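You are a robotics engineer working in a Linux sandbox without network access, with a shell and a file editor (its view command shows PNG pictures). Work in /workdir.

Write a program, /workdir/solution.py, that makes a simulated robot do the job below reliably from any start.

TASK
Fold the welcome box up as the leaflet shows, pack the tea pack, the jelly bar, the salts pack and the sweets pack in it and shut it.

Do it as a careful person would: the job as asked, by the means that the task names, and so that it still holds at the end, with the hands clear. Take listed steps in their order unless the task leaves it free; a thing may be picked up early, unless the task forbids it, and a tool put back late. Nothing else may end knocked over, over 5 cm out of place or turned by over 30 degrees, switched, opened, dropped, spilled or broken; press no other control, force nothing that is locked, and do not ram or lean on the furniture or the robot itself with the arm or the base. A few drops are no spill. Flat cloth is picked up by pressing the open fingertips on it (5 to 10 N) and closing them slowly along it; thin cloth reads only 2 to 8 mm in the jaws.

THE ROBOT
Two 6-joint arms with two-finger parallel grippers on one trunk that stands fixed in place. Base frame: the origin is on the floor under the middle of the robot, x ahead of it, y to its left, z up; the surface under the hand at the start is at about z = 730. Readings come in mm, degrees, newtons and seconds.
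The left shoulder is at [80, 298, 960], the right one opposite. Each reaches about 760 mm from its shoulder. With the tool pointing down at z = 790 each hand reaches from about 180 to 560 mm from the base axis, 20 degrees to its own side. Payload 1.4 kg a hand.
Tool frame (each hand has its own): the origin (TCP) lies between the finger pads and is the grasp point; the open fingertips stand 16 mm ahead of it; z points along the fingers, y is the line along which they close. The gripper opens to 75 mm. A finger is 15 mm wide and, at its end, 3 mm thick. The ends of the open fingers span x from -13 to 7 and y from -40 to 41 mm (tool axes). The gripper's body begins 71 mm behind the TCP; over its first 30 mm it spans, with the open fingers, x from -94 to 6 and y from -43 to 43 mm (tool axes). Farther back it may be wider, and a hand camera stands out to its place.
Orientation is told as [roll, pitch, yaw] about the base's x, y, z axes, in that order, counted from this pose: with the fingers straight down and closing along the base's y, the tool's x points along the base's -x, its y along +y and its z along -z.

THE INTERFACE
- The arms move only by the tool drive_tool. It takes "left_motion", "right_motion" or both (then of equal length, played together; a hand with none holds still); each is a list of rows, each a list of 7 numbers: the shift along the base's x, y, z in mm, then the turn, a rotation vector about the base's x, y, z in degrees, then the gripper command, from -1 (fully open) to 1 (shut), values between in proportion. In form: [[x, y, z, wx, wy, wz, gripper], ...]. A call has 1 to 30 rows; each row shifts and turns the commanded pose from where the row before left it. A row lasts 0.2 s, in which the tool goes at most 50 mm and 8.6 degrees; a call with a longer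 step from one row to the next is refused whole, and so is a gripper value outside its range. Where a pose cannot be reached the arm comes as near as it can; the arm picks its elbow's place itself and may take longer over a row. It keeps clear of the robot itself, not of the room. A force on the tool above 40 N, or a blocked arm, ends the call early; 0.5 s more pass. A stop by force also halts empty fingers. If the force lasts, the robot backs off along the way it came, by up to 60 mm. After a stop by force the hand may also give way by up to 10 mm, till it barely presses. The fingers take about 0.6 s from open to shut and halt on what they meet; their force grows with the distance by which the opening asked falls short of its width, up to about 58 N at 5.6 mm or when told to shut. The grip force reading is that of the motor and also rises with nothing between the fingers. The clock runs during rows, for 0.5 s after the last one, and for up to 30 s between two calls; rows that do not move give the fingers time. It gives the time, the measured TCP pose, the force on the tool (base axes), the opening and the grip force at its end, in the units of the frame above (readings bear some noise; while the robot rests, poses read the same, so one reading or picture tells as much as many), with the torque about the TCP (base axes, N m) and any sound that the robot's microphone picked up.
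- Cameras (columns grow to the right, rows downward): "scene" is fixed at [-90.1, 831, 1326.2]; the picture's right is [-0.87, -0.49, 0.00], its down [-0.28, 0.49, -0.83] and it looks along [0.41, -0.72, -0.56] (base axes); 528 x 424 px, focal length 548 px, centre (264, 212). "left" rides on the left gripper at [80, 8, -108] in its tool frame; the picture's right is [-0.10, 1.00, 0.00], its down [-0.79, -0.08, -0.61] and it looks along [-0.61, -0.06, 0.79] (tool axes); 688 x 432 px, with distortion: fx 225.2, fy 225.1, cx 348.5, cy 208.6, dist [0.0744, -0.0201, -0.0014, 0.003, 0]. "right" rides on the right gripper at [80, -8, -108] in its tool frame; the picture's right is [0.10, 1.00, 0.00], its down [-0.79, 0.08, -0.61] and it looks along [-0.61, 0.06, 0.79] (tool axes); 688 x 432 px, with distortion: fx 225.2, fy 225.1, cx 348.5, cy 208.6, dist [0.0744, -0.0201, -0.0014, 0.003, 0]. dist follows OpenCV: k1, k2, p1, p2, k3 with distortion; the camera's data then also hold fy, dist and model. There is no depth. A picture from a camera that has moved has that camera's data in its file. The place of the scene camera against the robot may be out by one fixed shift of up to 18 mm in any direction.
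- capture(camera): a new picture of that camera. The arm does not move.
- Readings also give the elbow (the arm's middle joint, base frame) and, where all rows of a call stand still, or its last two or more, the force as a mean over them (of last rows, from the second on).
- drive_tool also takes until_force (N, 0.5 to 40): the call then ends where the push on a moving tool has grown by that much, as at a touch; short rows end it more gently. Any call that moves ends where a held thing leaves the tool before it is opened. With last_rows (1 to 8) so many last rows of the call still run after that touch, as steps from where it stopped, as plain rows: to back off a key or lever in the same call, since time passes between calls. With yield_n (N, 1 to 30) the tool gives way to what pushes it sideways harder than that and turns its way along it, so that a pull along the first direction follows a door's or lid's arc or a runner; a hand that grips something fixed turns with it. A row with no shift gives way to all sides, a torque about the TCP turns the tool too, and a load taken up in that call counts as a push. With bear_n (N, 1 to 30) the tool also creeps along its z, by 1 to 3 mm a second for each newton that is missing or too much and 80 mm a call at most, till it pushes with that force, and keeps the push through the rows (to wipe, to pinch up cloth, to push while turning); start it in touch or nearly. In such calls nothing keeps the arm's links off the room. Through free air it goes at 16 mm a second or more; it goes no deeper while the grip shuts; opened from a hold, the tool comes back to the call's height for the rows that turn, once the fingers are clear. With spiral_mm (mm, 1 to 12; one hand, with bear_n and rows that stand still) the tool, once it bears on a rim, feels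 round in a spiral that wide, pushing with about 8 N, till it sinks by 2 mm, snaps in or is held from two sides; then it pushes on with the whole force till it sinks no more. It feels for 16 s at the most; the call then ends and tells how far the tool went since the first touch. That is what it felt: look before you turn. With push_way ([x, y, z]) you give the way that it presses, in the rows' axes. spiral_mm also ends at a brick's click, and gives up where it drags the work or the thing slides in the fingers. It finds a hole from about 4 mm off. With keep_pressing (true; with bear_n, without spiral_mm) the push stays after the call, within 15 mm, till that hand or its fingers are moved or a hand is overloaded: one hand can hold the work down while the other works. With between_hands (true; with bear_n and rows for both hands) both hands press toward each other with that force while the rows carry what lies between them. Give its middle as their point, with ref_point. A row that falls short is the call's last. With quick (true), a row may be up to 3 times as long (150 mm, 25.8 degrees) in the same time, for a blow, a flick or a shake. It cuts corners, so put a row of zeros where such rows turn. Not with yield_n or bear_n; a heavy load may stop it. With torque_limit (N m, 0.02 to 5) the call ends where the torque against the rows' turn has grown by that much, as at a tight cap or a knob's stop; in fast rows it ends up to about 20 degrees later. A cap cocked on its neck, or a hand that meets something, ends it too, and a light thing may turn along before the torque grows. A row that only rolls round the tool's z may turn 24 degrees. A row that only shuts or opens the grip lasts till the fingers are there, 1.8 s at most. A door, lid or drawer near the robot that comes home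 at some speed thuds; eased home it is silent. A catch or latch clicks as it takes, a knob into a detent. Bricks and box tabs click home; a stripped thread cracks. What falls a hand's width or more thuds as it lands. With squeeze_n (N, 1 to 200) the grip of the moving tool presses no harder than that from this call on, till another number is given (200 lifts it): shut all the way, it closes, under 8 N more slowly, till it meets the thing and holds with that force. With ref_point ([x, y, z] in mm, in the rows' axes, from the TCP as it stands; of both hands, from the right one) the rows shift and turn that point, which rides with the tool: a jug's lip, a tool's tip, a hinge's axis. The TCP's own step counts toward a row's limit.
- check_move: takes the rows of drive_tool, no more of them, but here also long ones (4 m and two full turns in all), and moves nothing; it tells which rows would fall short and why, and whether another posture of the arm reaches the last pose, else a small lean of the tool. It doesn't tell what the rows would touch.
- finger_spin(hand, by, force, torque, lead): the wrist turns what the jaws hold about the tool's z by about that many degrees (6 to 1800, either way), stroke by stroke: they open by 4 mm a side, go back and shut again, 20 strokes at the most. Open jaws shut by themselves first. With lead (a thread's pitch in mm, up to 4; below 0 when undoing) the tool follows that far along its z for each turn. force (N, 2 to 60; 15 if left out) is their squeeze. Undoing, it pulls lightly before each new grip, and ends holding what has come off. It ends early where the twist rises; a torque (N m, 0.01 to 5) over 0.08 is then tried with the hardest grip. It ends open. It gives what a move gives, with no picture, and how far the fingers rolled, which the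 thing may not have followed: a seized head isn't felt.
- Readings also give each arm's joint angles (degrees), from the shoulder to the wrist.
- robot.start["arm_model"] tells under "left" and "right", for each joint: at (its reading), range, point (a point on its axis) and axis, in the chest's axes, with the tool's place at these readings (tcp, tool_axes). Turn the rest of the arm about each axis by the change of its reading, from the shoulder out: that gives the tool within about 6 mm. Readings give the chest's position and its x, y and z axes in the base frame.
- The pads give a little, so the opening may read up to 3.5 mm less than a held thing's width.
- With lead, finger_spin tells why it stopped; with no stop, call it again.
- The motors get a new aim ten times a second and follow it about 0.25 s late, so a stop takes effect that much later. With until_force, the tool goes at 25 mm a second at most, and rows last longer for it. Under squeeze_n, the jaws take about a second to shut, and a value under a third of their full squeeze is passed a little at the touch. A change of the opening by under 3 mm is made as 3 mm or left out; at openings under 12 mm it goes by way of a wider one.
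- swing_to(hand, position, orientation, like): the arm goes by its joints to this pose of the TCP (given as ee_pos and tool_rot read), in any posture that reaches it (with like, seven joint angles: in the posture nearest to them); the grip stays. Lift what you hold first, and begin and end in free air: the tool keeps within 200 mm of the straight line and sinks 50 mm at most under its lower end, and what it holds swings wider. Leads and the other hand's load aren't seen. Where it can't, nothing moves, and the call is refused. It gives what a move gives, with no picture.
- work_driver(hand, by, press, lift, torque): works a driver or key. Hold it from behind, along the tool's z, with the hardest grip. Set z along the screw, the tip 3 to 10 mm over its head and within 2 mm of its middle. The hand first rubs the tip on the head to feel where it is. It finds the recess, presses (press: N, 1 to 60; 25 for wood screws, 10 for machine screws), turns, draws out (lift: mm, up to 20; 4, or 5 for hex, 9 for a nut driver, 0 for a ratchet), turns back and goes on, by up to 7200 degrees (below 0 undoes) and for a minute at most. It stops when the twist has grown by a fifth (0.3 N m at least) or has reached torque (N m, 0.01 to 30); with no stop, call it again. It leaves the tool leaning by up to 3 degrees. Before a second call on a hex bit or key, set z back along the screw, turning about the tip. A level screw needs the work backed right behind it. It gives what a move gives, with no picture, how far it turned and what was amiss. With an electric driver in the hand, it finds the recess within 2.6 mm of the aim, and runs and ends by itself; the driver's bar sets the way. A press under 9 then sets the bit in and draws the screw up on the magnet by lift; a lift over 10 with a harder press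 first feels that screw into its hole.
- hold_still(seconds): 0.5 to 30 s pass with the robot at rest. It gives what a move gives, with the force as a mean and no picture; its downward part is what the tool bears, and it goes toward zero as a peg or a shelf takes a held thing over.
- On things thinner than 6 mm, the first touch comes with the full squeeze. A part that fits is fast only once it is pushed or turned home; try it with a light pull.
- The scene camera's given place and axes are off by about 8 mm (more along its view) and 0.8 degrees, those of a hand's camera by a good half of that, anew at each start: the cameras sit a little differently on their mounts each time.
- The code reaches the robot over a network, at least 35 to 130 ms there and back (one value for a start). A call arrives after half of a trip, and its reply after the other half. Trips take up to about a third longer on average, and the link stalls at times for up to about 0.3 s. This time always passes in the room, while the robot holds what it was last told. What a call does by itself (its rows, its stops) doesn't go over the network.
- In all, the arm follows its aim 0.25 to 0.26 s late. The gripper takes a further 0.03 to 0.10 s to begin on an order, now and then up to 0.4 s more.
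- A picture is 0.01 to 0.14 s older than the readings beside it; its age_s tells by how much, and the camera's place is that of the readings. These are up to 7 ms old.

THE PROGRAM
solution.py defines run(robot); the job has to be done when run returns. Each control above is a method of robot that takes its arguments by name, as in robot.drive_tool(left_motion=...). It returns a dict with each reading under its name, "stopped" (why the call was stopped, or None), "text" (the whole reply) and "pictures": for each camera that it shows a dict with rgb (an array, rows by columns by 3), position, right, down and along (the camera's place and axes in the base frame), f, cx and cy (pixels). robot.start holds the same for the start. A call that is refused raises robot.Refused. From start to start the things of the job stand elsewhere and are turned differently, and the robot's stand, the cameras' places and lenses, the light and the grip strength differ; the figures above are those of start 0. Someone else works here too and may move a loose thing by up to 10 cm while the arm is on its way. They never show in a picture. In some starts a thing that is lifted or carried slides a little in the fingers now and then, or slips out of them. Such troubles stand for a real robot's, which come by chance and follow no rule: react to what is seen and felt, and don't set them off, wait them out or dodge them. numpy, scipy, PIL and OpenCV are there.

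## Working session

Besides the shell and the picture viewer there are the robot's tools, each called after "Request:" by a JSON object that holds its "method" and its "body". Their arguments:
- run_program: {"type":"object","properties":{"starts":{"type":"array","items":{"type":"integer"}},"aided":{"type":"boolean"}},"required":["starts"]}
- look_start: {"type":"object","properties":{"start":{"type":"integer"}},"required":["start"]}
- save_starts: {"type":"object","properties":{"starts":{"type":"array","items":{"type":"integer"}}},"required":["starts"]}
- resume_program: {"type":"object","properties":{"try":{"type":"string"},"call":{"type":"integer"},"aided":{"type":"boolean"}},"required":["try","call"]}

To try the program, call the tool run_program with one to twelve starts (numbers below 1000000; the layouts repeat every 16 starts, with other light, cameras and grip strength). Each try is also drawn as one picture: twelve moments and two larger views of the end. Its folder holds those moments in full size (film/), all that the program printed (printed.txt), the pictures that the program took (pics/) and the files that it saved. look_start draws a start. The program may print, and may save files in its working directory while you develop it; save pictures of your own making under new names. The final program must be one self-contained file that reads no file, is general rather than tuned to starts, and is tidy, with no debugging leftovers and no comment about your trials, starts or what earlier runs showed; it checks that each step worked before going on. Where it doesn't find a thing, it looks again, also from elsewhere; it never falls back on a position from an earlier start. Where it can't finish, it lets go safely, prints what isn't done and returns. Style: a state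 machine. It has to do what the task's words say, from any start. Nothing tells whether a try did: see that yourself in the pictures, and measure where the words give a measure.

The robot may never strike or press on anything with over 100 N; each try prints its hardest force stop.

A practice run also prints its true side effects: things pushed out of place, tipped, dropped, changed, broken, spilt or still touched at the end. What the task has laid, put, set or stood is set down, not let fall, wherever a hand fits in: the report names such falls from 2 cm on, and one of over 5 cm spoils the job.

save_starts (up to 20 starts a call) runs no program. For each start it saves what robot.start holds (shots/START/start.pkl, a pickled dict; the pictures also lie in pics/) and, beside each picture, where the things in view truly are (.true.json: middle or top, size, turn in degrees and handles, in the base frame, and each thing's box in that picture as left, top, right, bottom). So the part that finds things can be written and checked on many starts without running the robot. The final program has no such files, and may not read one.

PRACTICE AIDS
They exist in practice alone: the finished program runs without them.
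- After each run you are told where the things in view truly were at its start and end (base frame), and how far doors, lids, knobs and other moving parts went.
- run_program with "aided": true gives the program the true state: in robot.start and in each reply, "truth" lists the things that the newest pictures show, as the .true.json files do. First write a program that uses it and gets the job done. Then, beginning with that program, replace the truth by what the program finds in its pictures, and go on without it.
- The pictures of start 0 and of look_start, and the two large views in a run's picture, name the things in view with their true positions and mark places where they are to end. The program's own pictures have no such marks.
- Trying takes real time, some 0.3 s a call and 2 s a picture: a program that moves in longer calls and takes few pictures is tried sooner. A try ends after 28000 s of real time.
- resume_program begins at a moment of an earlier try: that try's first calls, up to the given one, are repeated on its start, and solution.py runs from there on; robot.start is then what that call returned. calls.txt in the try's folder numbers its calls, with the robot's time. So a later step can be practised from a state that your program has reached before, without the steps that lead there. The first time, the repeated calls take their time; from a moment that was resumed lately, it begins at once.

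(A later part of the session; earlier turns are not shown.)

Request:
{"method": "run_program", "body": {"starts": [33,36,47,77,46,50,57,53,54,56,60,48], "aided": true}}

```text
start 33: the program ran to its end; ended at 966 s after 645 calls; force stops 2, the hardest at 40 N; side effects: none; picture: runs/099_start33/film.png
truly, at the start (base frame, mm): welcome box middle [313.0, 71.0, 731.0], turned -112.0 degrees; tea pack middle [283.0, 348.0, 738.0], turned 120.0 degrees; welcome box inside top [317.0, 70.0, 732.0], turned -112.0 degrees; jelly bar middle [399.0, 442.0, 738.0], turned -157.0 degrees; salts pack middle [315.0, -234.0, 738.0], turned -178.0 degrees; sweets pack middle [516.0, -223.0, 738.0], turned 165.0 degrees; welcome box right outer wall middle [269.0, -42.0, 731.0], turned to -0.0 degrees (shut 90.0, open 0.0); welcome box right wall top middle [257.0, -71.0, 731.0], turned to 0.0 degrees (shut 90.0, open 0.0); welcome box left inner wall middle [380.0, 241.0, 731.0], turned to 0.0 degrees (shut 90.0, open 0.0); welcome box right inner wall middle [246.0, -99.0, 731.0], turned to 0.0 degrees (shut 90.0, open 0.0); welcome box right back ear middle [348.0, -67.0, 731.0], turned to 0.0 degrees (shut 90.0, open 0.0); welcome box right front ear middle [194.0, -6.0, 731.0], turned to -0.0 degrees (shut 90.0, open 0.0); welcome box left wall top middle [369.0, 213.0, 731.0], turned to 0.0 degrees (shut 90.0, open 0.0); welcome box left outer wall middle [358.0, 185.0, 731.0], turned to -0.0 degrees (shut 90.0, open 0.0); welcome box back wall middle [392.0, 40.0, 731.0], turned to -0.0 degrees (shut 90.0, open 0.0); welcome box left front ear middle [278.0, 209.0, 731.0], turned to -0.0 degrees (shut 90.0, open 0.0)
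truly, at the end (base frame, mm): welcome box left outer wall middle [349.0, 98.0, 760.0], turned to 89.5 degrees (shut 90.0, open 0.0); welcome box left wall top middle [349.0, 96.0, 788.0], turned to 88.4 degrees (shut 90.0, open 0.0); welcome box right outer wall middle [354.0, -89.0, 760.0], turned to 89.5 degrees (shut 90.0, open 0.0); welcome box right wall top middle [354.0, -86.0, 788.0], turned to 87.4 degrees (shut 90.0, open 0.0); welcome box left inner wall middle [349.0, 93.0, 760.0], turned to 90.9 degrees (shut 90.0, open 0.0); welcome box right inner wall middle [354.0, -83.0, 760.0], turned to 91.8 degrees (shut 90.0, open 0.0); welcome box tuck flap middle [297.0, 4.0, 758.0], turned to 88.0 degrees (shut 90.0, open 0.0); welcome box front wall middle [295.0, 3.0, 759.0], turned to 89.4 degrees (shut 90.0, open 0.0); welcome box lid middle [352.0, 5.0, 786.0], turned to 91.5 degrees (shut 90.0, open 0.0); welcome box leaflet middle [699.0, 199.0, 863.0], turned -71.0 degrees
truly, parts that move: welcome box right outer wall turns from 90 (shut) to 0 (open) degrees: -0 at the start, -0.4 to 90.5 on the way, 89.5 at the end; welcome box right wall top turns from 90 (shut) to 0 (open) degrees: 0 at the start, -0.4 to 95 on the way, 87.4 at the end; welcome box left inner wall turns from 90 (shut) to 0 (open) degrees: 0 at the start, 0 to 109.3 on the way, 90.9 at the end; welcome box right inner wall turns from 90 (shut) to 0 (open) degrees: 0 at the start, 0 to 104.3 on the way, 91.8 at the end; welcome box right back ear turns from 90 (shut) to 0 (open) degrees: 0 at the start, -4.7 to 144.9 on the way, 89.5 at the end; welcome box right front ear turns from 90 (shut) to 0 (open) degrees: -0 at the start, -5.1 to 142.8 on the way, 89.5 at the end; welcome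 box left wall top turns from 90 (shut) to 0 (open) degrees: 0 at the start, -0.2 to 101.9 on the way, 88.4 at the end; welcome box left outer wall turns from 90 (shut) to 0 (open) degrees: -0 at the start, -0 to 90.5 on the way, 89.5 at the end

start 36: the program ran to its end; ended at 809 s after 514 calls; force stops 0; side effects: none; picture: runs/099_start36/film.png
truly, at the start (base frame, mm): welcome box middle [350.0, -69.0, 731.0], turned -94.0 degrees; tea pack middle [452.0, 247.0, 738.0], turned 178.0 degrees; welcome box inside top [354.0, -69.0, 732.0], turned -94.0 degrees; jelly bar middle [391.0, 353.0, 738.0], turned 121.0 degrees; salts pack middle [450.0, -242.0, 740.0], turned 82.0 degrees; sweets pack middle [369.0, -354.0, 738.0], turned -112.0 degrees; welcome box left inner wall middle [362.0, 114.0, 731.0], turned to 0.0 degrees (shut 90.0, open 0.0); welcome box left wall top middle [360.0, 84.0, 731.0], turned to 0.0 degrees (shut 90.0, open 0.0); welcome box left front ear middle [275.0, 52.0, 731.0], turned to -0.0 degrees (shut 90.0, open 0.0); welcome box left outer wall middle [358.0, 53.0, 731.0], turned to -0.0 degrees (shut 90.0, open 0.0); welcome box right front ear middle [259.0, -178.0, 731.0], turned to -0.0 degrees (shut 90.0, open 0.0); welcome box right outer wall middle [341.0, -190.0, 731.0], turned to 0.0 degrees (shut 90.0, open 0.0); welcome box right wall top middle [339.0, -221.0, 731.0], turned to 0.0 degrees (shut 90.0, open 0.0); welcome box front wall middle [266.0, -63.0, 731.0], turned to 0.0 degrees (shut 90.0, open 0.0); welcome box right inner wall middle [337.0, -251.0, 731.0], turned to 0.0 degrees (shut 90.0, open 0.0); welcome box right back ear middle [425.0, -190.0, 731.0], turned to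 -0.0 degrees (shut 90.0, open 0.0)
truly, at the end (base frame, mm): welcome box right outer wall middle [354.0, -83.0, 760.0], turned to 89.5 degrees (shut 90.0, open 0.0); welcome box left outer wall middle [370.0, 103.0, 760.0], turned to 89.5 degrees (shut 90.0, open 0.0); welcome box right wall top middle [354.0, -81.0, 788.0], turned to 87.2 degrees (shut 90.0, open 0.0); welcome box left wall top middle [370.0, 101.0, 788.0], turned to 89.5 degrees (shut 90.0, open 0.0); welcome box right inner wall middle [354.0, -78.0, 760.0], turned to 92.5 degrees (shut 90.0, open 0.0); welcome box left inner wall middle [370.0, 98.0, 760.0], turned to 90.3 degrees (shut 90.0, open 0.0); welcome box right lid wing middle [354.0, -74.0, 765.0], turned to 93.0 degrees (shut 90.0, open 0.0); welcome box left lid wing middle [368.0, 93.0, 765.0], turned to 94.6 degrees (shut 90.0, open 0.0); welcome box front wall middle [306.0, 15.0, 759.0], turned to 89.2 degrees (shut 90.0, open 0.0); welcome box lid middle [362.0, 10.0, 786.0], turned to 91.0 degrees (shut 90.0, open 0.0)
truly, parts that move: welcome box left inner wall turns from 90 (shut) to 0 (open) degrees: 0 at the start, 0 to 108.2 on the way, 90.3 at the end; welcome box left wall top turns from 90 (shut) to 0 (open) degrees: 0 at the start, -0.1 to 101.4 on the way, 89.5 at the end; welcome box left front ear turns from 90 (shut) to 0 (open) degrees: -0 at the start, -1.2 to 152.8 on the way, 89.5 at the end; welcome box left outer wall turns from 90 (shut) to 0 (open) degrees: -0 at the start, -0 to 90.5 on the way, 89.5 at the end; welcome box right front ear turns from 90 (shut) to 0 (open) degrees: -0 at the start, -5.2 to 145.3 on the way, 89.5 at the end; welcome box right outer wall turns from 90 (shut) to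 0 (open) degrees: 0 at the start, -1.9 to 90.5 on the way, 89.5 at the end; welcome box right wall top turns from 90 (shut) to 0 (open) degrees: 0 at the start, -0.2 to 101.9 on the way, 87.2 at the end; welcome box front wall turns from 90 (shut) to 0 (open) degrees: 0 at the start, 0 to 142.8 on the way, 89.2 at the end

start 47: the program ran to its end; ended at 1167 s after 806 calls; force stops 3, the hardest at 40 N; side effects: none; picture: runs/099_start47/film.png
truly, at the start (base frame, mm): welcome box middle [327.0, 84.0, 731.0], turned -125.0 degrees; tea pack middle [600.0, 433.0, 738.0], turned 2.0 degrees; welcome box inside top [331.0, 81.0, 732.0], turned -125.0 degrees; jelly bar middle [504.0, 325.0, 738.0], turned -139.0 degrees; salts pack middle [520.0, -114.0, 740.0], turned 156.0 degrees; sweets pack middle [305.0, -142.0, 738.0], turned -80.0 degrees; welcome box right outer wall middle [258.0, -17.0, 731.0], turned to 0.0 degrees (shut 90.0, open 0.0); welcome box right wall top middle [240.0, -42.0, 731.0], turned to -0.0 degrees (shut 90.0, open 0.0); welcome box left inner wall middle [432.0, 234.0, 731.0], turned to -0.0 degrees (shut 90.0, open 0.0); welcome box right inner wall middle [223.0, -67.0, 731.0], turned to -0.0 degrees (shut 90.0, open 0.0); welcome box left wall top middle [414.0, 209.0, 731.0], turned to -0.0 degrees (shut 90.0, open 0.0); welcome box right back ear middle [330.0, -59.0, 731.0], turned to 0.0 degrees (shut 90.0, open 0.0); welcome box left front ear middle [325.0, 226.0, 731.0], turned to -0.0 degrees (shut 90.0, open 0.0); welcome box left outer wall middle [397.0, 184.0, 731.0], turned to -0.0 degrees (shut 90.0, open 0.0); welcome box right front ear middle [194.0, 36.0, 731.0], turned to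 0.0 degrees (shut 90.0, open 0.0); welcome box back wall middle [397.0, 35.0, 731.0], turned to -0.0 degrees (shut 90.0, open 0.0)
truly, at the end (base frame, mm): welcome box right outer wall middle [354.0, -104.0, 760.0], turned to 89.5 degrees (shut 90.0, open 0.0); welcome box left outer wall middle [365.0, 82.0, 760.0], turned to 89.5 degrees (shut 90.0, open 0.0); welcome box left wall top middle [365.0, 80.0, 788.0], turned to 87.1 degrees (shut 90.0, open 0.0); welcome box right wall top middle [354.0, -102.0, 788.0], turned to 92.6 degrees (shut 90.0, open 0.0); welcome box left inner wall middle [365.0, 77.0, 760.0], turned to 92.5 degrees (shut 90.0, open 0.0); welcome box right inner wall middle [354.0, -99.0, 760.0], turned to 87.0 degrees (shut 90.0, open 0.0); welcome box left lid wing middle [364.0, 73.0, 765.0], turned to 93.3 degrees (shut 90.0, open 0.0); welcome box right lid wing middle [354.0, -94.0, 765.0], turned to 94.2 degrees (shut 90.0, open 0.0); welcome box tuck flap middle [306.0, -8.0, 758.0], turned to 88.0 degrees (shut 90.0, open 0.0); welcome box front wall middle [303.0, -8.0, 759.0], turned to 89.3 degrees (shut 90.0, open 0.0); welcome box lid middle [360.0, -11.0, 786.0], turned to 91.5 degrees (shut 90.0, open 0.0); welcome box leaflet middle [770.0, 111.0, 863.0], turned -102.0 degrees
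truly, parts that move: welcome box right outer wall turns from 90 (shut) to 0 (open) degrees: 0 at the start, -0.1 to 90.5 on the way, 89.5 at the end; welcome box right wall top turns from 90 (shut) to 0 (open) degrees: -0 at the start, -0.2 to 99.7 on the way, 92.6 at the end; welcome box left inner wall turns from 90 (shut) to 0 (open) degrees: -0 at the start, -0 to 106.9 on the way, 92.5 at the end; welcome box right inner wall turns from 90 (shut) to 0 (open) degrees: -0 at the start, -0 to 109.2 on the way, 87 at the end; welcome box left wall top turns from 90 (shut) to 0 (open) degrees: -0 at the start, -0.3 to 101.4 on the way, 87.1 at the end; welcome box right back ear turns from 90 (shut) to 0 (open) degrees: 0 at the start, -2.3 to 137.8 on the way, 89.5 at the end; welcome box left front ear turns from 90 (shut) to 0 (open) degrees: -0 at the start, -7.6 to 144.1 on the way, 89.5 at the end; welcome box left outer wall turns from 90 (shut) to 0 (open) degrees: -0 at the start, -0.3 to 90.5 on the way, 89.5 at the end

start 77: the program ran to its end; ended at 882 s after 566 calls; force stops 0; side effects: none; picture: runs/099_start77/film.png
truly, at the start (base frame, mm): welcome box middle [361.0, -5.0, 731.0], turned -91.0 degrees; tea pack middle [442.0, 287.0, 738.0], turned -10.0 degrees; welcome box inside top [365.0, -6.0, 732.0], turned -91.0 degrees; jelly bar middle [342.0, 247.0, 738.0], turned -78.0 degrees; salts pack middle [350.0, -344.0, 738.0], turned 119.0 degrees; sweets pack middle [513.0, -325.0, 738.0], turned 50.0 degrees; welcome box left front ear middle [280.0, 111.0, 731.0], turned to -0.0 degrees (shut 90.0, open 0.0); welcome box left outer wall middle [363.0, 116.0, 731.0], turned to -0.0 degrees (shut 90.0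, open 0.0); welcome box left wall top middle [363.0, 147.0, 731.0], turned to 0.0 degrees (shut 90.0, open 0.0); welcome box left inner wall middle [364.0, 178.0, 731.0], turned to 0.0 degrees (shut 90.0, open 0.0); welcome box right front ear middle [276.0, -120.0, 731.0], turned to -0.0 degrees (shut 90.0, open 0.0); welcome box front wall middle [277.0, -4.0, 731.0], turned to 0.0 degrees (shut 90.0, open 0.0); welcome box right outer wall middle [359.0, -127.0, 731.0], turned to -0.0 degrees (shut 90.0, open 0.0); welcome box left back ear middle [446.0, 109.0, 731.0], turned to 0.0 degrees (shut 90.0, open 0.0); welcome box right wall top middle [358.0, -158.0, 731.0], turned to 0.0 degrees (shut 90.0, open 0.0); welcome box right inner wall middle [358.0, -189.0, 731.0], turned to 0.0 degrees (shut 90.0, open 0.0)
truly, at the end (base frame, mm): welcome box middle [344.0, 2.0, 731.0], turned -76.0 degrees; tea pack middle [341.0, 41.0, 740.0], turned 11.0 degrees; welcome box inside top [348.0, 3.0, 732.0], turned -76.0 degrees; jelly bar middle [340.0, 41.0, 757.0], turned 12.0 degrees; salts pack middle [356.0, -37.0, 740.0], turned -167.0 degrees; sweets pack middle [359.0, -35.0, 757.0], turned 14.0 degrees; welcome box left lid wing middle [354.0, 90.0, 843.0], turned to 94.3 degrees (shut 90.0, open 0.0); welcome box right lid wing middle [394.0, -71.0, 843.0], turned to 96.2 degrees (shut 90.0, open 0.0); welcome box right wall top middle [366.0, -87.0, 788.0], turned to 89.6 degrees (shut 90.0, open 0.0); welcome box left wall top middle [323.0, 90.0, 788.0], turned to 88.5 degrees (shut 90.0, open 0.0); welcome box right outer wall middle [367.0, -89.0, 760.0], turned to 89.5 degrees (shut 90.0, open 0.0); welcome box left outer wall middle [322.0, 93.0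, 760.0], turned to 89.5 degrees (shut 90.0, open 0.0); welcome box right inner wall middle [366.0, -84.0, 760.0], turned to 89.9 degrees (shut 90.0, open 0.0); welcome box left inner wall middle [323.0, 88.0, 760.0], turned to 91.1 degrees (shut 90.0, open 0.0); welcome box left back ear middle [353.0, 98.0, 757.0], turned to 89.5 degrees (shut 90.0, open 0.0); welcome box right back ear middle [396.0, -79.0, 757.0], turned to 89.5 degrees (shut 90.0, open 0.0)
truly, parts that move: welcome box left front ear turns from 90 (shut) to 0 (open) degrees: -0 at the start, -1.2 to 147.9 on the way, 89.5 at the end; welcome box left outer wall turns from 90 (shut) to 0 (open) degrees: -0 at the start, -0 to 90.5 on the way, 89.5 at the end; welcome box left wall top turns from 90 (shut) to 0 (open) degrees: 0 at the start, -0.2 to 101 on the way, 88.5 at the end; welcome box left inner wall turns from 90 (shut) to 0 (open) degrees: 0 at the start, 0 to 106.5 on the way, 91.1 at the end; welcome box right front ear turns from 90 (shut) to 0 (open) degrees: -0 at the start, -5.9 to 146.1 on the way, 89.5 at the end; welcome box front wall turns from 90 (shut) to 0 (open) degrees: 0 at the start, 0 to 143.2 on the way, 89.5 at the end; welcome box right outer wall turns from 90 (shut) to 0 (open) degrees: -0 at the start, -0 to 90.5 on the way, 89.5 at the end; welcome box left back ear turns from 90 (shut) to 0 (open) degrees: 0 at the start, -4.7 to 141 on the way, 89.5 at the end

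start 46: the program ran to its end; ended at 866 s after 553 calls; force stops 1, the hardest at 40 N; side effects: none; picture: runs/099_start46/film.png
truly, at the start (base frame, mm): welcome box middle [319.0, 37.0, 731.0], turned -73.0 degrees; tea pack middle [449.0, 267.0, 738.0], turned -142.0 degrees; welcome box inside top [323.0, 38.0, 732.0], turned -73.0 degrees; jelly bar middle [510.0, 150.0, 740.0], turned 49.0 degrees; salts pack middle [436.0, -255.0, 738.0], turned -5.0 degrees; sweets pack middle [268.0, -297.0, 738.0], turned -119.0 degrees; welcome box left outer wall middle [283.0, 153.0, 731.0], turned to 0.0 degrees (shut 90.0, open 0.0); welcome box left back ear middle [364.0, 172.0, 731.0], turned to 0.0 degrees (shut 90.0, open 0.0); welcome box back wall middle [400.0, 62.0, 731.0], turned to -0.0 degrees (shut 90.0, open 0.0); welcome box left wall top middle [274.0, 183.0, 731.0], turned to -0.0 degrees (shut 90.0, open 0.0); welcome box left front ear middle [206.0, 122.0, 731.0], turned to 0.0 degrees (shut 90.0, open 0.0); welcome box front wall middle [239.0, 12.0, 731.0], turned to 0.0 degrees (shut 90.0, open 0.0); welcome box right front ear middle [275.0, -98.0, 731.0], turned to -0.0 degrees (shut 90.0, open 0.0); welcome box left inner wall middle [265.0, 212.0, 731.0], turned to -0.0 degrees (shut 90.0, open 0.0); welcome box right wall top middle [365.0, -109.0, 731.0], turned to -0.0 degrees (shut 90.0, open 0.0); welcome box right inner wall middle [374.0, -138.0, 731.0], turned to -0.0 degrees (shut 90.0, open 0.0)
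truly, at the end (base frame, mm): welcome box right outer wall middle [382.0, -91.0, 760.0], turned to 89.5 degrees (shut 90.0, open 0.0); welcome box left outer wall middle [372.0, 96.0, 760.0], turned to 89.5 degrees (shut 90.0, open 0.0); welcome box left wall top middle [372.0, 94.0, 788.0], turned to 87.8 degrees (shut 90.0, open 0.0); welcome box right wall top middle [381.0, -89.0, 788.0], turned to 88.0 degrees (shut 90.0, open 0.0); welcome box right inner wall middle [381.0, -86.0, 760.0], turned to 91.7 degrees (shut 90.0, open 0.0); welcome box left inner wall middle [372.0, 91.0, 760.0], turned to 91.9 degrees (shut 90.0, open 0.0); welcome box right lid wing middle [381.0, -81.0, 765.0], turned to 95.0 degrees (shut 90.0, open 0.0); welcome box tuck flap middle [323.0, 0.0, 758.0], turned to 88.0 degrees (shut 90.0, open 0.0); welcome box front wall middle [320.0, -1.0, 759.0], turned to 89.3 degrees (shut 90.0, open 0.0); welcome box lid middle [377.0, 2.0, 786.0], turned to 91.5 degrees (shut 90.0, open 0.0); welcome box leaflet middle [717.0, -73.0, 863.0], turned -92.0 degrees
truly, parts that move: welcome box left outer wall turns from 90 (shut) to 0 (open) degrees: 0 at the start, -0.1 to 90.5 on the way, 89.5 at the end; welcome box left back ear turns from 90 (shut) to 0 (open) degrees: 0 at the start, -6.2 to 142.4 on the way, 89.5 at the end; welcome box back wall turns from 90 (shut) to 0 (open) degrees: -0 at the start, -0 to 142 on the way, 90.7 at the end; welcome box left wall top turns from 90 (shut) to 0 (open) degrees: -0 at the start, -0.7 to 101.1 on the way, 87.8 at the end; welcome box left front ear turns from 90 (shut) to 0 (open) degrees: 0 at the start, -8.8 to 152.8 on the way, 89.5 at the end; welcome box front wall turns from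 90 (shut) to 0 (open) degrees: 0 at the start, 0 to 142.4 on the way, 89.3 at the end; welcome box right front ear turns from 90 (shut) to 0 (open) degrees: -0 at the start, -5.4 to 143.1 on the way, 89.5 at the end; welcome box left inner wall turns from 90 (shut) to 0 (open) degrees: -0 at the start, -0 to 105.9 on the way, 91.9 at the end

start 50: the program ran to its end; ended at 858 s after 530 calls; force stops 0; side effects: none; picture: runs/099_start50/film.png
truly, at the start (base frame, mm): welcome box middle [398.0, 131.0, 731.0], turned -99.0 degrees; tea pack middle [239.0, 445.0, 738.0], turned 133.0 degrees; welcome box inside top [402.0, 131.0, 732.0], turned -99.0 degrees; jelly bar middle [400.0, 489.0, 738.0], turned 78.0 degrees; salts pack middle [558.0, -172.0, 738.0], turned 18.0 degrees; sweets pack middle [467.0, -122.0, 738.0], turned -171.0 degrees; welcome box right front ear middle [299.0, 30.0, 731.0], turned to -0.0 degrees (shut 90.0, open 0.0); welcome box right wall top middle [375.0, -20.0, 731.0], turned to 0.0 degrees (shut 90.0, open 0.0); welcome box right inner wall middle [370.0, -50.0, 731.0], turned to 0.0 degrees (shut 90.0, open 0.0); welcome box right outer wall middle [380.0, 11.0, 731.0], turned to -0.0 degrees (shut 90.0, open 0.0); welcome box left front ear middle [334.0, 258.0, 731.0], turned to -0.0 degrees (shut 90.0, open 0.0); welcome box front wall middle [315.0, 144.0, 731.0], turned to 0.0 degrees (shut 90.0, open 0.0); welcome box right back ear middle [462.0, 5.0, 731.0], turned to 0.0 degrees (shut 90.0, open 0.0); welcome box left outer wall middle [417.0, 252.0, 731.0], turned to -0.0 degrees (shut 90.0, open 0.0); welcome box left wall top middle [421.0, 282.0, 731.0], turned to 0.0 degrees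 (shut 90.0, open 0.0); welcome box left inner wall middle [426.0, 312.0, 731.0], turned to 0.0 degrees (shut 90.0, open 0.0)
truly, at the end (base frame, mm): welcome box right outer wall middle [363.0, -86.0, 760.0], turned to 89.5 degrees (shut 90.0, open 0.0); welcome box right wall top middle [363.0, -84.0, 788.0], turned to 89.1 degrees (shut 90.0, open 0.0); welcome box left outer wall middle [372.0, 101.0, 760.0], turned to 89.5 degrees (shut 90.0, open 0.0); welcome box left wall top middle [372.0, 99.0, 788.0], turned to 87.3 degrees (shut 90.0, open 0.0); welcome box right inner wall middle [363.0, -81.0, 760.0], turned to 90.5 degrees (shut 90.0, open 0.0); welcome box left inner wall middle [372.0, 96.0, 760.0], turned to 92.3 degrees (shut 90.0, open 0.0); welcome box front wall middle [311.0, 10.0, 759.0], turned to 89.2 degrees (shut 90.0, open 0.0); welcome box lid middle [367.0, 7.0, 786.0], turned to 91.0 degrees (shut 90.0, open 0.0); welcome box leaflet middle [775.0, 226.0, 863.0], turned -90.0 degrees
truly, parts that move: welcome box right front ear turns from 90 (shut) to 0 (open) degrees: -0 at the start, -4.7 to 143.9 on the way, 89.5 at the end; welcome box right wall top turns from 90 (shut) to 0 (open) degrees: 0 at the start, -0.4 to 101.4 on the way, 89.1 at the end; welcome box right inner wall turns from 90 (shut) to 0 (open) degrees: 0 at the start, -0.3 to 109.6 on the way, 90.5 at the end; welcome box right outer wall turns from 90 (shut) to 0 (open) degrees: -0 at the start, -2.3 to 90.5 on the way, 89.5 at the end; welcome box left front ear turns from 90 (shut) to 0 (open) degrees: -0 at the start, -1.2 to 151.7 on the way, 89.5 at the end; welcome box front wall turns from 90 (shut) to 0 (open) degrees: 0 at the start, 0 to 142.4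 on the way, 89.2 at the end; welcome box right back ear turns from 90 (shut) to 0 (open) degrees: 0 at the start, -5.9 to 147.7 on the way, 89.5 at the end; welcome box left outer wall turns from 90 (shut) to 0 (open) degrees: -0 at the start, -0 to 90.5 on the way, 89.5 at the end

start 57: the program ran to its end; ended at 945 s after 589 calls; force stops 1, the hardest at 40 N; side effects: none; picture: runs/099_start57/film.png
truly, at the start (base frame, mm): welcome box middle [414.0, -52.0, 731.0], turned -158.0 degrees; tea pack middle [493.0, 212.0, 738.0], turned -30.0 degrees; welcome box inside top [416.0, -56.0, 732.0], turned -158.0 degrees; jelly bar middle [542.0, 336.0, 738.0], turned -168.0 degrees; salts pack middle [564.0, -346.0, 738.0], turned -145.0 degrees; sweets pack middle [313.0, -341.0, 738.0], turned -123.0 degrees; welcome box right back ear middle [339.0, -173.0, 731.0], turned to 0.0 degrees (shut 90.0, open 0.0); welcome box right wall top middle [273.0, -110.0, 731.0], turned to -0.0 degrees (shut 90.0, open 0.0); welcome box right inner wall middle [245.0, -122.0, 731.0], turned to -0.0 degrees (shut 90.0, open 0.0); welcome box right outer wall middle [302.0, -99.0, 731.0], turned to -0.0 degrees (shut 90.0, open 0.0); welcome box right lid wing middle [381.0, -250.0, 731.0], turned to 0.0 degrees (shut 90.0, open 0.0); welcome box right front ear middle [276.0, -20.0, 731.0], turned to -0.0 degrees (shut 90.0, open 0.0); welcome box back wall middle [447.0, -130.0, 731.0], turned to -0.0 degrees (shut 90.0, open 0.0); welcome box lid middle [478.0, -207.0, 731.0], turned to -0.0 degrees (shut 90.0, open 0.0); welcome box front wall middle [382.0, 26.0, 731.0], turned to 0.0 degrees (shut 90.0, open 0.0); welcome box tuck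 flap middle [509.0, -282.0, 731.0], turned to -0.0 degrees (shut 90.0, open 0.0)
truly, at the end (base frame, mm): welcome box left outer wall middle [358.0, 96.0, 760.0], turned to 89.5 degrees (shut 90.0, open 0.0); welcome box left wall top middle [358.0, 94.0, 788.0], turned to 88.0 degrees (shut 90.0, open 0.0); welcome box right outer wall middle [363.0, -91.0, 760.0], turned to 89.5 degrees (shut 90.0, open 0.0); welcome box left inner wall middle [358.0, 91.0, 760.0], turned to 91.6 degrees (shut 90.0, open 0.0); welcome box right wall top middle [363.0, -88.0, 788.0], turned to 88.1 degrees (shut 90.0, open 0.0); welcome box right inner wall middle [363.0, -86.0, 760.0], turned to 91.4 degrees (shut 90.0, open 0.0); welcome box tuck flap middle [306.0, 1.0, 758.0], turned to 88.0 degrees (shut 90.0, open 0.0); welcome box front wall middle [304.0, 1.0, 759.0], turned to 89.3 degrees (shut 90.0, open 0.0); welcome box lid middle [361.0, 3.0, 786.0], turned to 91.5 degrees (shut 90.0, open 0.0)
truly, parts that move: welcome box right back ear turns from 90 (shut) to 0 (open) degrees: 0 at the start, -4 to 146.8 on the way, 89.5 at the end; welcome box right wall top turns from 90 (shut) to 0 (open) degrees: -0 at the start, -0.6 to 100.7 on the way, 88.1 at the end; welcome box right inner wall turns from 90 (shut) to 0 (open) degrees: -0 at the start, -0.2 to 106.1 on the way, 91.4 at the end; welcome box right outer wall turns from 90 (shut) to 0 (open) degrees: -0 at the start, -0.5 to 90.5 on the way, 89.5 at the end; welcome box right lid wing turns from 90 (shut) to 0 (open) degrees: 0 at the start, -41.9 to 168.7 on the way, 95.9 at the end; welcome box right front ear turns from 90 (shut) to 0 (open) degrees: -0 at the start, -5.4 to 144.3 on the way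, 89.5 at the end; welcome box back wall turns from 90 (shut) to 0 (open) degrees: -0 at the start, -0.1 to 142.2 on the way, 90.7 at the end; welcome box lid turns from 90 (shut) to 0 (open) degrees: -0 at the start, -4.6 to 91.5 on the way, 91.5 at the end

start 53: the program ran to its end; ended at 867 s after 561 calls; force stops 0; side effects: none; picture: runs/099_start53/film.png
truly, at the start (base frame, mm): welcome box middle [357.0, 130.0, 731.0], turned -112.0 degrees; tea pack middle [432.0, 424.0, 738.0], turned 29.0 degrees; welcome box inside top [361.0, 128.0, 732.0], turned -112.0 degrees; jelly bar middle [218.0, 331.0, 738.0], turned -163.0 degrees; salts pack middle [207.0, -199.0, 738.0], turned 61.0 degrees; sweets pack middle [580.0, -103.0, 738.0], turned 108.0 degrees; welcome box right inner wall middle [288.0, -40.0, 731.0], turned to 0.0 degrees (shut 90.0, open 0.0); welcome box right wall top middle [300.0, -12.0, 731.0], turned to 0.0 degrees (shut 90.0, open 0.0); welcome box right outer wall middle [311.0, 17.0, 731.0], turned to -0.0 degrees (shut 90.0, open 0.0); welcome box right front ear middle [237.0, 54.0, 731.0], turned to -0.0 degrees (shut 90.0, open 0.0); welcome box left front ear middle [324.0, 268.0, 731.0], turned to -0.0 degrees (shut 90.0, open 0.0); welcome box right back ear middle [391.0, -8.0, 731.0], turned to 0.0 degrees (shut 90.0, open 0.0); welcome box front wall middle [279.0, 162.0, 731.0], turned to 0.0 degrees (shut 90.0, open 0.0); welcome box left outer wall middle [403.0, 243.0, 731.0], turned to -0.0 degrees (shut 90.0, open 0.0); welcome box left wall top middle [415.0, 272.0, 731.0], turned to 0.0 degrees (shut 90.0, open 0.0); welcome box left inner wall middle [426.0, 300.0, 731.0],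 turned to 0.0 degrees (shut 90.0, open 0.0)
truly, at the end (base frame, mm): welcome box left outer wall middle [384.0, 94.0, 760.0], turned to 89.5 degrees (shut 90.0, open 0.0); welcome box left wall top middle [383.0, 92.0, 788.0], turned to 87.5 degrees (shut 90.0, open 0.0); welcome box right outer wall middle [333.0, -86.0, 760.0], turned to 89.5 degrees (shut 90.0, open 0.0); welcome box left inner wall middle [383.0, 89.0, 760.0], turned to 92.2 degrees (shut 90.0, open 0.0); welcome box right wall top middle [334.0, -84.0, 788.0], turned to 87.6 degrees (shut 90.0, open 0.0); welcome box right inner wall middle [335.0, -81.0, 760.0], turned to 92.0 degrees (shut 90.0, open 0.0); welcome box tuck flap middle [306.0, 19.0, 758.0], turned to 88.7 degrees (shut 90.0, open 0.0); welcome box front wall middle [304.0, 19.0, 759.0], turned to 89.2 degrees (shut 90.0, open 0.0); welcome box lid middle [359.0, 4.0, 786.0], turned to 90.9 degrees (shut 90.0, open 0.0); welcome box leaflet middle [767.0, 85.0, 863.0], turned -85.0 degrees
truly, parts that move: welcome box right inner wall turns from 90 (shut) to 0 (open) degrees: 0 at the start, -0.7 to 105.3 on the way, 92 at the end; welcome box right wall top turns from 90 (shut) to 0 (open) degrees: 0 at the start, -0.9 to 102.2 on the way, 87.6 at the end; welcome box right outer wall turns from 90 (shut) to 0 (open) degrees: -0 at the start, -3.2 to 90.5 on the way, 89.5 at the end; welcome box right front ear turns from 90 (shut) to 0 (open) degrees: -0 at the start, -6.4 to 151.2 on the way, 89.5 at the end; welcome box left front ear turns from 90 (shut) to 0 (open) degrees: -0 at the start, -11.6 to 155.4 on the way, 89.5 at the end; welcome box right back ear turns from 90 (shut) to 0 (open) degrees: 0 at the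 start, -3.7 to 142.1 on the way, 89.5 at the end; welcome box front wall turns from 90 (shut) to 0 (open) degrees: 0 at the start, 0 to 143.5 on the way, 89.2 at the end; welcome box left outer wall turns from 90 (shut) to 0 (open) degrees: -0 at the start, -0 to 90.5 on the way, 89.5 at the end

start 54: the program ran to its end; ended at 841 s after 536 calls; force stops 0; side effects: none; picture: runs/099_start54/film.png
truly, at the start (base frame, mm): welcome box middle [378.0, 159.0, 731.0], turned -92.0 degrees; tea pack middle [400.0, 441.0, 738.0], turned -56.0 degrees; welcome box inside top [382.0, 159.0, 732.0], turned -92.0 degrees; jelly bar middle [593.0, 319.0, 738.0], turned -72.0 degrees; salts pack middle [278.0, -123.0, 738.0], turned 2.0 degrees; sweets pack middle [462.0, -115.0, 738.0], turned -167.0 degrees; welcome box right front ear middle [291.0, 47.0, 731.0], turned to -0.0 degrees (shut 90.0, open 0.0); welcome box right wall top middle [372.0, 7.0, 731.0], turned to 0.0 degrees (shut 90.0, open 0.0); welcome box right outer wall middle [373.0, 37.0, 731.0], turned to 0.0 degrees (shut 90.0, open 0.0); welcome box right inner wall middle [371.0, -24.0, 731.0], turned to 0.0 degrees (shut 90.0, open 0.0); welcome box front wall middle [294.0, 162.0, 731.0], turned to 0.0 degrees (shut 90.0, open 0.0); welcome box right back ear middle [457.0, 41.0, 731.0], turned to 0.0 degrees (shut 90.0, open 0.0); welcome box back wall middle [462.0, 156.0, 731.0], turned to -0.0 degrees (shut 90.0, open 0.0); welcome box left front ear middle [299.0, 278.0, 731.0], turned to -0.0 degrees (shut 90.0, open 0.0); welcome box right lid wing middle [544.0, 47.0, 731.0], turned to 0.0 degrees (shut 90.0, open 0.0); welcome box left outer wall middle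 [382.0, 281.0, 731.0], turned to -0.0 degrees (shut 90.0, open 0.0)
truly, at the end (base frame, mm): welcome box right outer wall middle [367.0, -104.0, 760.0], turned to 89.5 degrees (shut 90.0, open 0.0); welcome box right wall top middle [367.0, -102.0, 788.0], turned to 88.5 degrees (shut 90.0, open 0.0); welcome box left outer wall middle [362.0, 83.0, 760.0], turned to 89.5 degrees (shut 90.0, open 0.0); welcome box left wall top middle [362.0, 81.0, 788.0], turned to 88.8 degrees (shut 90.0, open 0.0); welcome box right inner wall middle [367.0, -99.0, 760.0], turned to 91.0 degrees (shut 90.0, open 0.0); welcome box left inner wall middle [362.0, 78.0, 760.0], turned to 90.9 degrees (shut 90.0, open 0.0); welcome box tuck flap middle [311.0, -12.0, 758.0], turned to 88.1 degrees (shut 90.0, open 0.0); welcome box front wall middle [308.0, -12.0, 759.0], turned to 89.3 degrees (shut 90.0, open 0.0); welcome box lid middle [365.0, -11.0, 786.0], turned to 91.4 degrees (shut 90.0, open 0.0)
truly, parts that move: welcome box right front ear turns from 90 (shut) to 0 (open) degrees: -0 at the start, -5.1 to 142.7 on the way, 89.5 at the end; welcome box right wall top turns from 90 (shut) to 0 (open) degrees: 0 at the start, -0.2 to 100.9 on the way, 88.5 at the end; welcome box right outer wall turns from 90 (shut) to 0 (open) degrees: 0 at the start, -1.1 to 90.5 on the way, 89.5 at the end; welcome box right inner wall turns from 90 (shut) to 0 (open) degrees: 0 at the start, 0 to 104.3 on the way, 91 at the end; welcome box front wall turns from 90 (shut) to 0 (open) degrees: 0 at the start, 0 to 142.8 on the way, 89.3 at the end; welcome box right back ear turns from 90 (shut) to 0 (open) degrees: 0 at the start, -4.1 to 142.1 on the way, 89.5 at the end; welcome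 box back wall turns from 90 (shut) to 0 (open) degrees: -0 at the start, -0 to 142.1 on the way, 90.7 at the end; welcome box left front ear turns from 90 (shut) to 0 (open) degrees: -0 at the start, -9.7 to 152.8 on the way, 89.5 at the end

start 56: the program ran to its end; ended at 876 s after 536 calls; force stops 0; side effects: none; picture: runs/099_start56/film.png
truly, at the start (base frame, mm): welcome box middle [455.0, 49.0, 731.0], turned -90.0 degrees; tea pack middle [584.0, 331.0, 738.0], turned -26.0 degrees; welcome box inside top [459.0, 49.0, 732.0], turned -90.0 degrees; jelly bar middle [452.0, 388.0, 738.0], turned 179.0 degrees; salts pack middle [392.0, -210.0, 738.0], turned -132.0 degrees; sweets pack middle [604.0, -169.0, 738.0], turned -18.0 degrees; welcome box right front ear middle [372.0, -66.0, 731.0], turned to -0.0 degrees (shut 90.0, open 0.0); welcome box front wall middle [371.0, 50.0, 731.0], turned to 0.0 degrees (shut 90.0, open 0.0); welcome box right outer wall middle [455.0, -73.0, 731.0], turned to 0.0 degrees (shut 90.0, open 0.0); welcome box right wall top middle [455.0, -103.0, 731.0], turned to 0.0 degrees (shut 90.0, open 0.0); welcome box right inner wall middle [455.0, -134.0, 731.0], turned to 0.0 degrees (shut 90.0, open 0.0); welcome box left front ear middle [372.0, 165.0, 731.0], turned to -0.0 degrees (shut 90.0, open 0.0); welcome box right back ear middle [538.0, -66.0, 731.0], turned to 0.0 degrees (shut 90.0, open 0.0); welcome box back wall middle [540.0, 49.0, 731.0], turned to -0.0 degrees (shut 90.0, open 0.0); welcome box left outer wall middle [455.0, 171.0, 731.0], turned to -0.0 degrees (shut 90.0, open 0.0); welcome box left wall top middle [455.0, 202.0, 731.0], turned to 0.0 degrees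 (shut 90.0, open 0.0)
truly, at the end (base frame, mm): welcome box right outer wall middle [370.0, -93.0, 760.0], turned to 89.5 degrees (shut 90.0, open 0.0); welcome box left outer wall middle [355.0, 93.0, 760.0], turned to 89.5 degrees (shut 90.0, open 0.0); welcome box left wall top middle [355.0, 91.0, 788.0], turned to 88.6 degrees (shut 90.0, open 0.0); welcome box right wall top middle [370.0, -91.0, 788.0], turned to 88.4 degrees (shut 90.0, open 0.0); welcome box right inner wall middle [369.0, -88.0, 760.0], turned to 91.0 degrees (shut 90.0, open 0.0); welcome box left inner wall middle [356.0, 88.0, 760.0], turned to 91.0 degrees (shut 90.0, open 0.0); welcome box left lid wing middle [355.0, 82.0, 765.0], turned to 97.2 degrees (shut 90.0, open 0.0); welcome box right lid wing middle [368.0, -82.0, 765.0], turned to 98.7 degrees (shut 90.0, open 0.0); welcome box tuck flap middle [308.0, -4.0, 758.0], turned to 88.3 degrees (shut 90.0, open 0.0); welcome box front wall middle [306.0, -4.0, 759.0], turned to 89.3 degrees (shut 90.0, open 0.0); welcome box lid middle [363.0, 0.0, 786.0], turned to 91.3 degrees (shut 90.0, open 0.0)
truly, parts that move: welcome box right front ear turns from 90 (shut) to 0 (open) degrees: -0 at the start, -5.7 to 144.9 on the way, 89.5 at the end; welcome box front wall turns from 90 (shut) to 0 (open) degrees: 0 at the start, 0 to 142.7 on the way, 89.3 at the end; welcome box right outer wall turns from 90 (shut) to 0 (open) degrees: 0 at the start, -0.4 to 90.5 on the way, 89.5 at the end; welcome box right wall top turns from 90 (shut) to 0 (open) degrees: 0 at the start, -0.2 to 100.7 on the way, 88.4 at the end; welcome box right inner wall turns from 90 (shut) to 0 (open) degrees: 0 at the start, -0.1 to 98.2 on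 the way, 91 at the end; welcome box left front ear turns from 90 (shut) to 0 (open) degrees: -0 at the start, -9.7 to 149.9 on the way, 89.5 at the end; welcome box right back ear turns from 90 (shut) to 0 (open) degrees: 0 at the start, -4.6 to 144.9 on the way, 89.5 at the end; welcome box back wall turns from 90 (shut) to 0 (open) degrees: -0 at the start, -0 to 142.5 on the way, 90.9 at the end

start 60: the program ran to its end; ended at 875 s after 544 calls; force stops 0; side effects: none; picture: runs/099_start60/film.png
truly, at the start (base frame, mm): welcome box middle [392.0, 101.0, 731.0], turned -127.0 degrees; tea pack middle [502.0, 504.0, 738.0], turned 171.0 degrees; welcome box inside top [395.0, 99.0, 732.0], turned -127.0 degrees; jelly bar middle [500.0, 404.0, 738.0], turned -171.0 degrees; salts pack middle [632.0, -216.0, 738.0], turned 1.0 degrees; sweets pack middle [429.0, -171.0, 738.0], turned 3.0 degrees; welcome box right inner wall middle [282.0, -45.0, 731.0], turned to 0.0 degrees (shut 90.0, open 0.0); welcome box right wall top middle [300.0, -21.0, 731.0], turned to 0.0 degrees (shut 90.0, open 0.0); welcome box right outer wall middle [318.0, 4.0, 731.0], turned to -0.0 degrees (shut 90.0, open 0.0); welcome box right front ear middle [256.0, 58.0, 731.0], turned to -0.0 degrees (shut 90.0, open 0.0); welcome box right back ear middle [389.0, -41.0, 731.0], turned to 0.0 degrees (shut 90.0, open 0.0); welcome box front wall middle [324.0, 152.0, 731.0], turned to 0.0 degrees (shut 90.0, open 0.0); welcome box back wall middle [459.0, 51.0, 731.0], turned to -0.0 degrees (shut 90.0, open 0.0); welcome box right lid wing middle [464.0, -85.0, 731.0], turned to 0.0 degrees (shut 90.0, open 0.0); welcome box left front ear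 middle [394.0, 243.0, 731.0], turned to -0.0 degrees (shut 90.0, open 0.0); welcome box lid middle [526.0, 1.0, 731.0], turned to -0.0 degrees (shut 90.0, open 0.0)
truly, at the end (base frame, mm): welcome box right wall top middle [368.0, -103.0, 788.0], turned to 88.0 degrees (shut 90.0, open 0.0); welcome box right outer wall middle [368.0, -105.0, 760.0], turned to 89.5 degrees (shut 90.0, open 0.0); welcome box right inner wall middle [368.0, -100.0, 760.0], turned to 91.5 degrees (shut 90.0, open 0.0); welcome box left outer wall middle [359.0, 82.0, 760.0], turned to 89.5 degrees (shut 90.0, open 0.0); welcome box left wall top middle [359.0, 80.0, 788.0], turned to 88.5 degrees (shut 90.0, open 0.0); welcome box left inner wall middle [360.0, 77.0, 760.0], turned to 91.1 degrees (shut 90.0, open 0.0); welcome box tuck flap middle [309.0, -14.0, 758.0], turned to 88.7 degrees (shut 90.0, open 0.0); welcome box front wall middle [307.0, -14.0, 759.0], turned to 89.1 degrees (shut 90.0, open 0.0); welcome box lid middle [364.0, -11.0, 786.0], turned to 90.9 degrees (shut 90.0, open 0.0)
truly, parts that move: welcome box right inner wall turns from 90 (shut) to 0 (open) degrees: 0 at the start, -1 to 103.7 on the way, 91.5 at the end; welcome box right wall top turns from 90 (shut) to 0 (open) degrees: 0 at the start, -1.2 to 100.6 on the way, 88 at the end; welcome box right outer wall turns from 90 (shut) to 0 (open) degrees: -0 at the start, -4 to 90.5 on the way, 89.5 at the end; welcome box right front ear turns from 90 (shut) to 0 (open) degrees: -0 at the start, -5.8 to 144.5 on the way, 89.5 at the end; welcome box right back ear turns from 90 (shut) to 0 (open) degrees: 0 at the start, -4.1 to 145.5 on the way, 89.5 at the end; welcome box front wall turns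 from 90 (shut) to 0 (open) degrees: 0 at the start, 0 to 143.1 on the way, 89.1 at the end; welcome box back wall turns from 90 (shut) to 0 (open) degrees: -0 at the start, -0 to 142.2 on the way, 91.3 at the end; welcome box right lid wing turns from 90 (shut) to 0 (open) degrees: 0 at the start, -31.4 to 168.6 on the way, 96.4 at the end

start 48: the program ran to its end; ended at 826 s after 534 calls; force stops 0; side effects: none; picture: runs/099_start48/film.png
truly, at the start (base frame, mm): welcome box middle [411.0, 125.0, 731.0], turned -92.0 degrees; tea pack middle [513.0, 364.0, 738.0], turned 137.0 degrees; welcome box inside top [415.0, 125.0, 732.0], turned -92.0 degrees; jelly bar middle [364.0, 502.0, 738.0], turned -44.0 degrees; salts pack middle [617.0, -112.0, 738.0], turned -129.0 degrees; sweets pack middle [275.0, -58.0, 738.0], turned 57.0 degrees; welcome box right front ear middle [323.0, 13.0, 731.0], turned to -0.0 degrees (shut 90.0, open 0.0); welcome box right outer wall middle [406.0, 3.0, 731.0], turned to 0.0 degrees (shut 90.0, open 0.0); welcome box front wall middle [327.0, 128.0, 731.0], turned to 0.0 degrees (shut 90.0, open 0.0); welcome box right wall top middle [405.0, -28.0, 731.0], turned to 0.0 degrees (shut 90.0, open 0.0); welcome box right inner wall middle [403.0, -58.0, 731.0], turned to 0.0 degrees (shut 90.0, open 0.0); welcome box left front ear middle [333.0, 244.0, 731.0], turned to -0.0 degrees (shut 90.0, open 0.0); welcome box right back ear middle [489.0, 6.0, 731.0], turned to 0.0 degrees (shut 90.0, open 0.0); welcome box left outer wall middle [416.0, 247.0, 731.0], turned to -0.0 degrees (shut 90.0, open 0.0); welcome box left wall top middle [417.0, 277.0, 731.0], turned to 0.0 degrees (shut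 90.0, open 0.0); welcome box left inner wall middle [419.0, 308.0, 731.0], turned to 0.0 degrees (shut 90.0, open 0.0)
truly, at the end (base frame, mm): welcome box right outer wall middle [363.0, -100.0, 760.0], turned to 89.5 degrees (shut 90.0, open 0.0); welcome box right wall top middle [363.0, -98.0, 788.0], turned to 89.2 degrees (shut 90.0, open 0.0); welcome box left outer wall middle [365.0, 87.0, 760.0], turned to 89.5 degrees (shut 90.0, open 0.0); welcome box left wall top middle [365.0, 85.0, 788.0], turned to 88.2 degrees (shut 90.0, open 0.0); welcome box right inner wall middle [364.0, -95.0, 760.0], turned to 90.5 degrees (shut 90.0, open 0.0); welcome box left inner wall middle [365.0, 82.0, 760.0], turned to 91.4 degrees (shut 90.0, open 0.0); welcome box tuck flap middle [310.0, -6.0, 758.0], turned to 88.6 degrees (shut 90.0, open 0.0); welcome box front wall middle [308.0, -6.0, 759.0], turned to 89.3 degrees (shut 90.0, open 0.0); welcome box lid middle [364.0, -7.0, 786.0], turned to 91.0 degrees (shut 90.0, open 0.0)
truly, parts that move: welcome box right front ear turns from 90 (shut) to 0 (open) degrees: -0 at the start, -5.1 to 149 on the way, 89.5 at the end; welcome box right outer wall turns from 90 (shut) to 0 (open) degrees: 0 at the start, -3.1 to 90.5 on the way, 89.5 at the end; welcome box front wall turns from 90 (shut) to 0 (open) degrees: 0 at the start, 0 to 143 on the way, 89.3 at the end; welcome box right wall top turns from 90 (shut) to 0 (open) degrees: 0 at the start, -1 to 100.7 on the way, 89.2 at the end; welcome box right inner wall turns from 90 (shut) to 0 (open) degrees: 0 at the start, -0.8 to 108.4 on the way, 90.5 at the end; welcome box left front ear turns from 90 (shut) to 0 (open) degrees: -0 at the start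, -1.2 to 148.3 on the way, 89.5 at the end; welcome box right back ear turns from 90 (shut) to 0 (open) degrees: 0 at the start, -4.3 to 144.5 on the way, 89.5 at the end; welcome box left outer wall turns from 90 (shut) to 0 (open) degrees: -0 at the start, -0 to 90.5 on the way, 89.5 at the end
```

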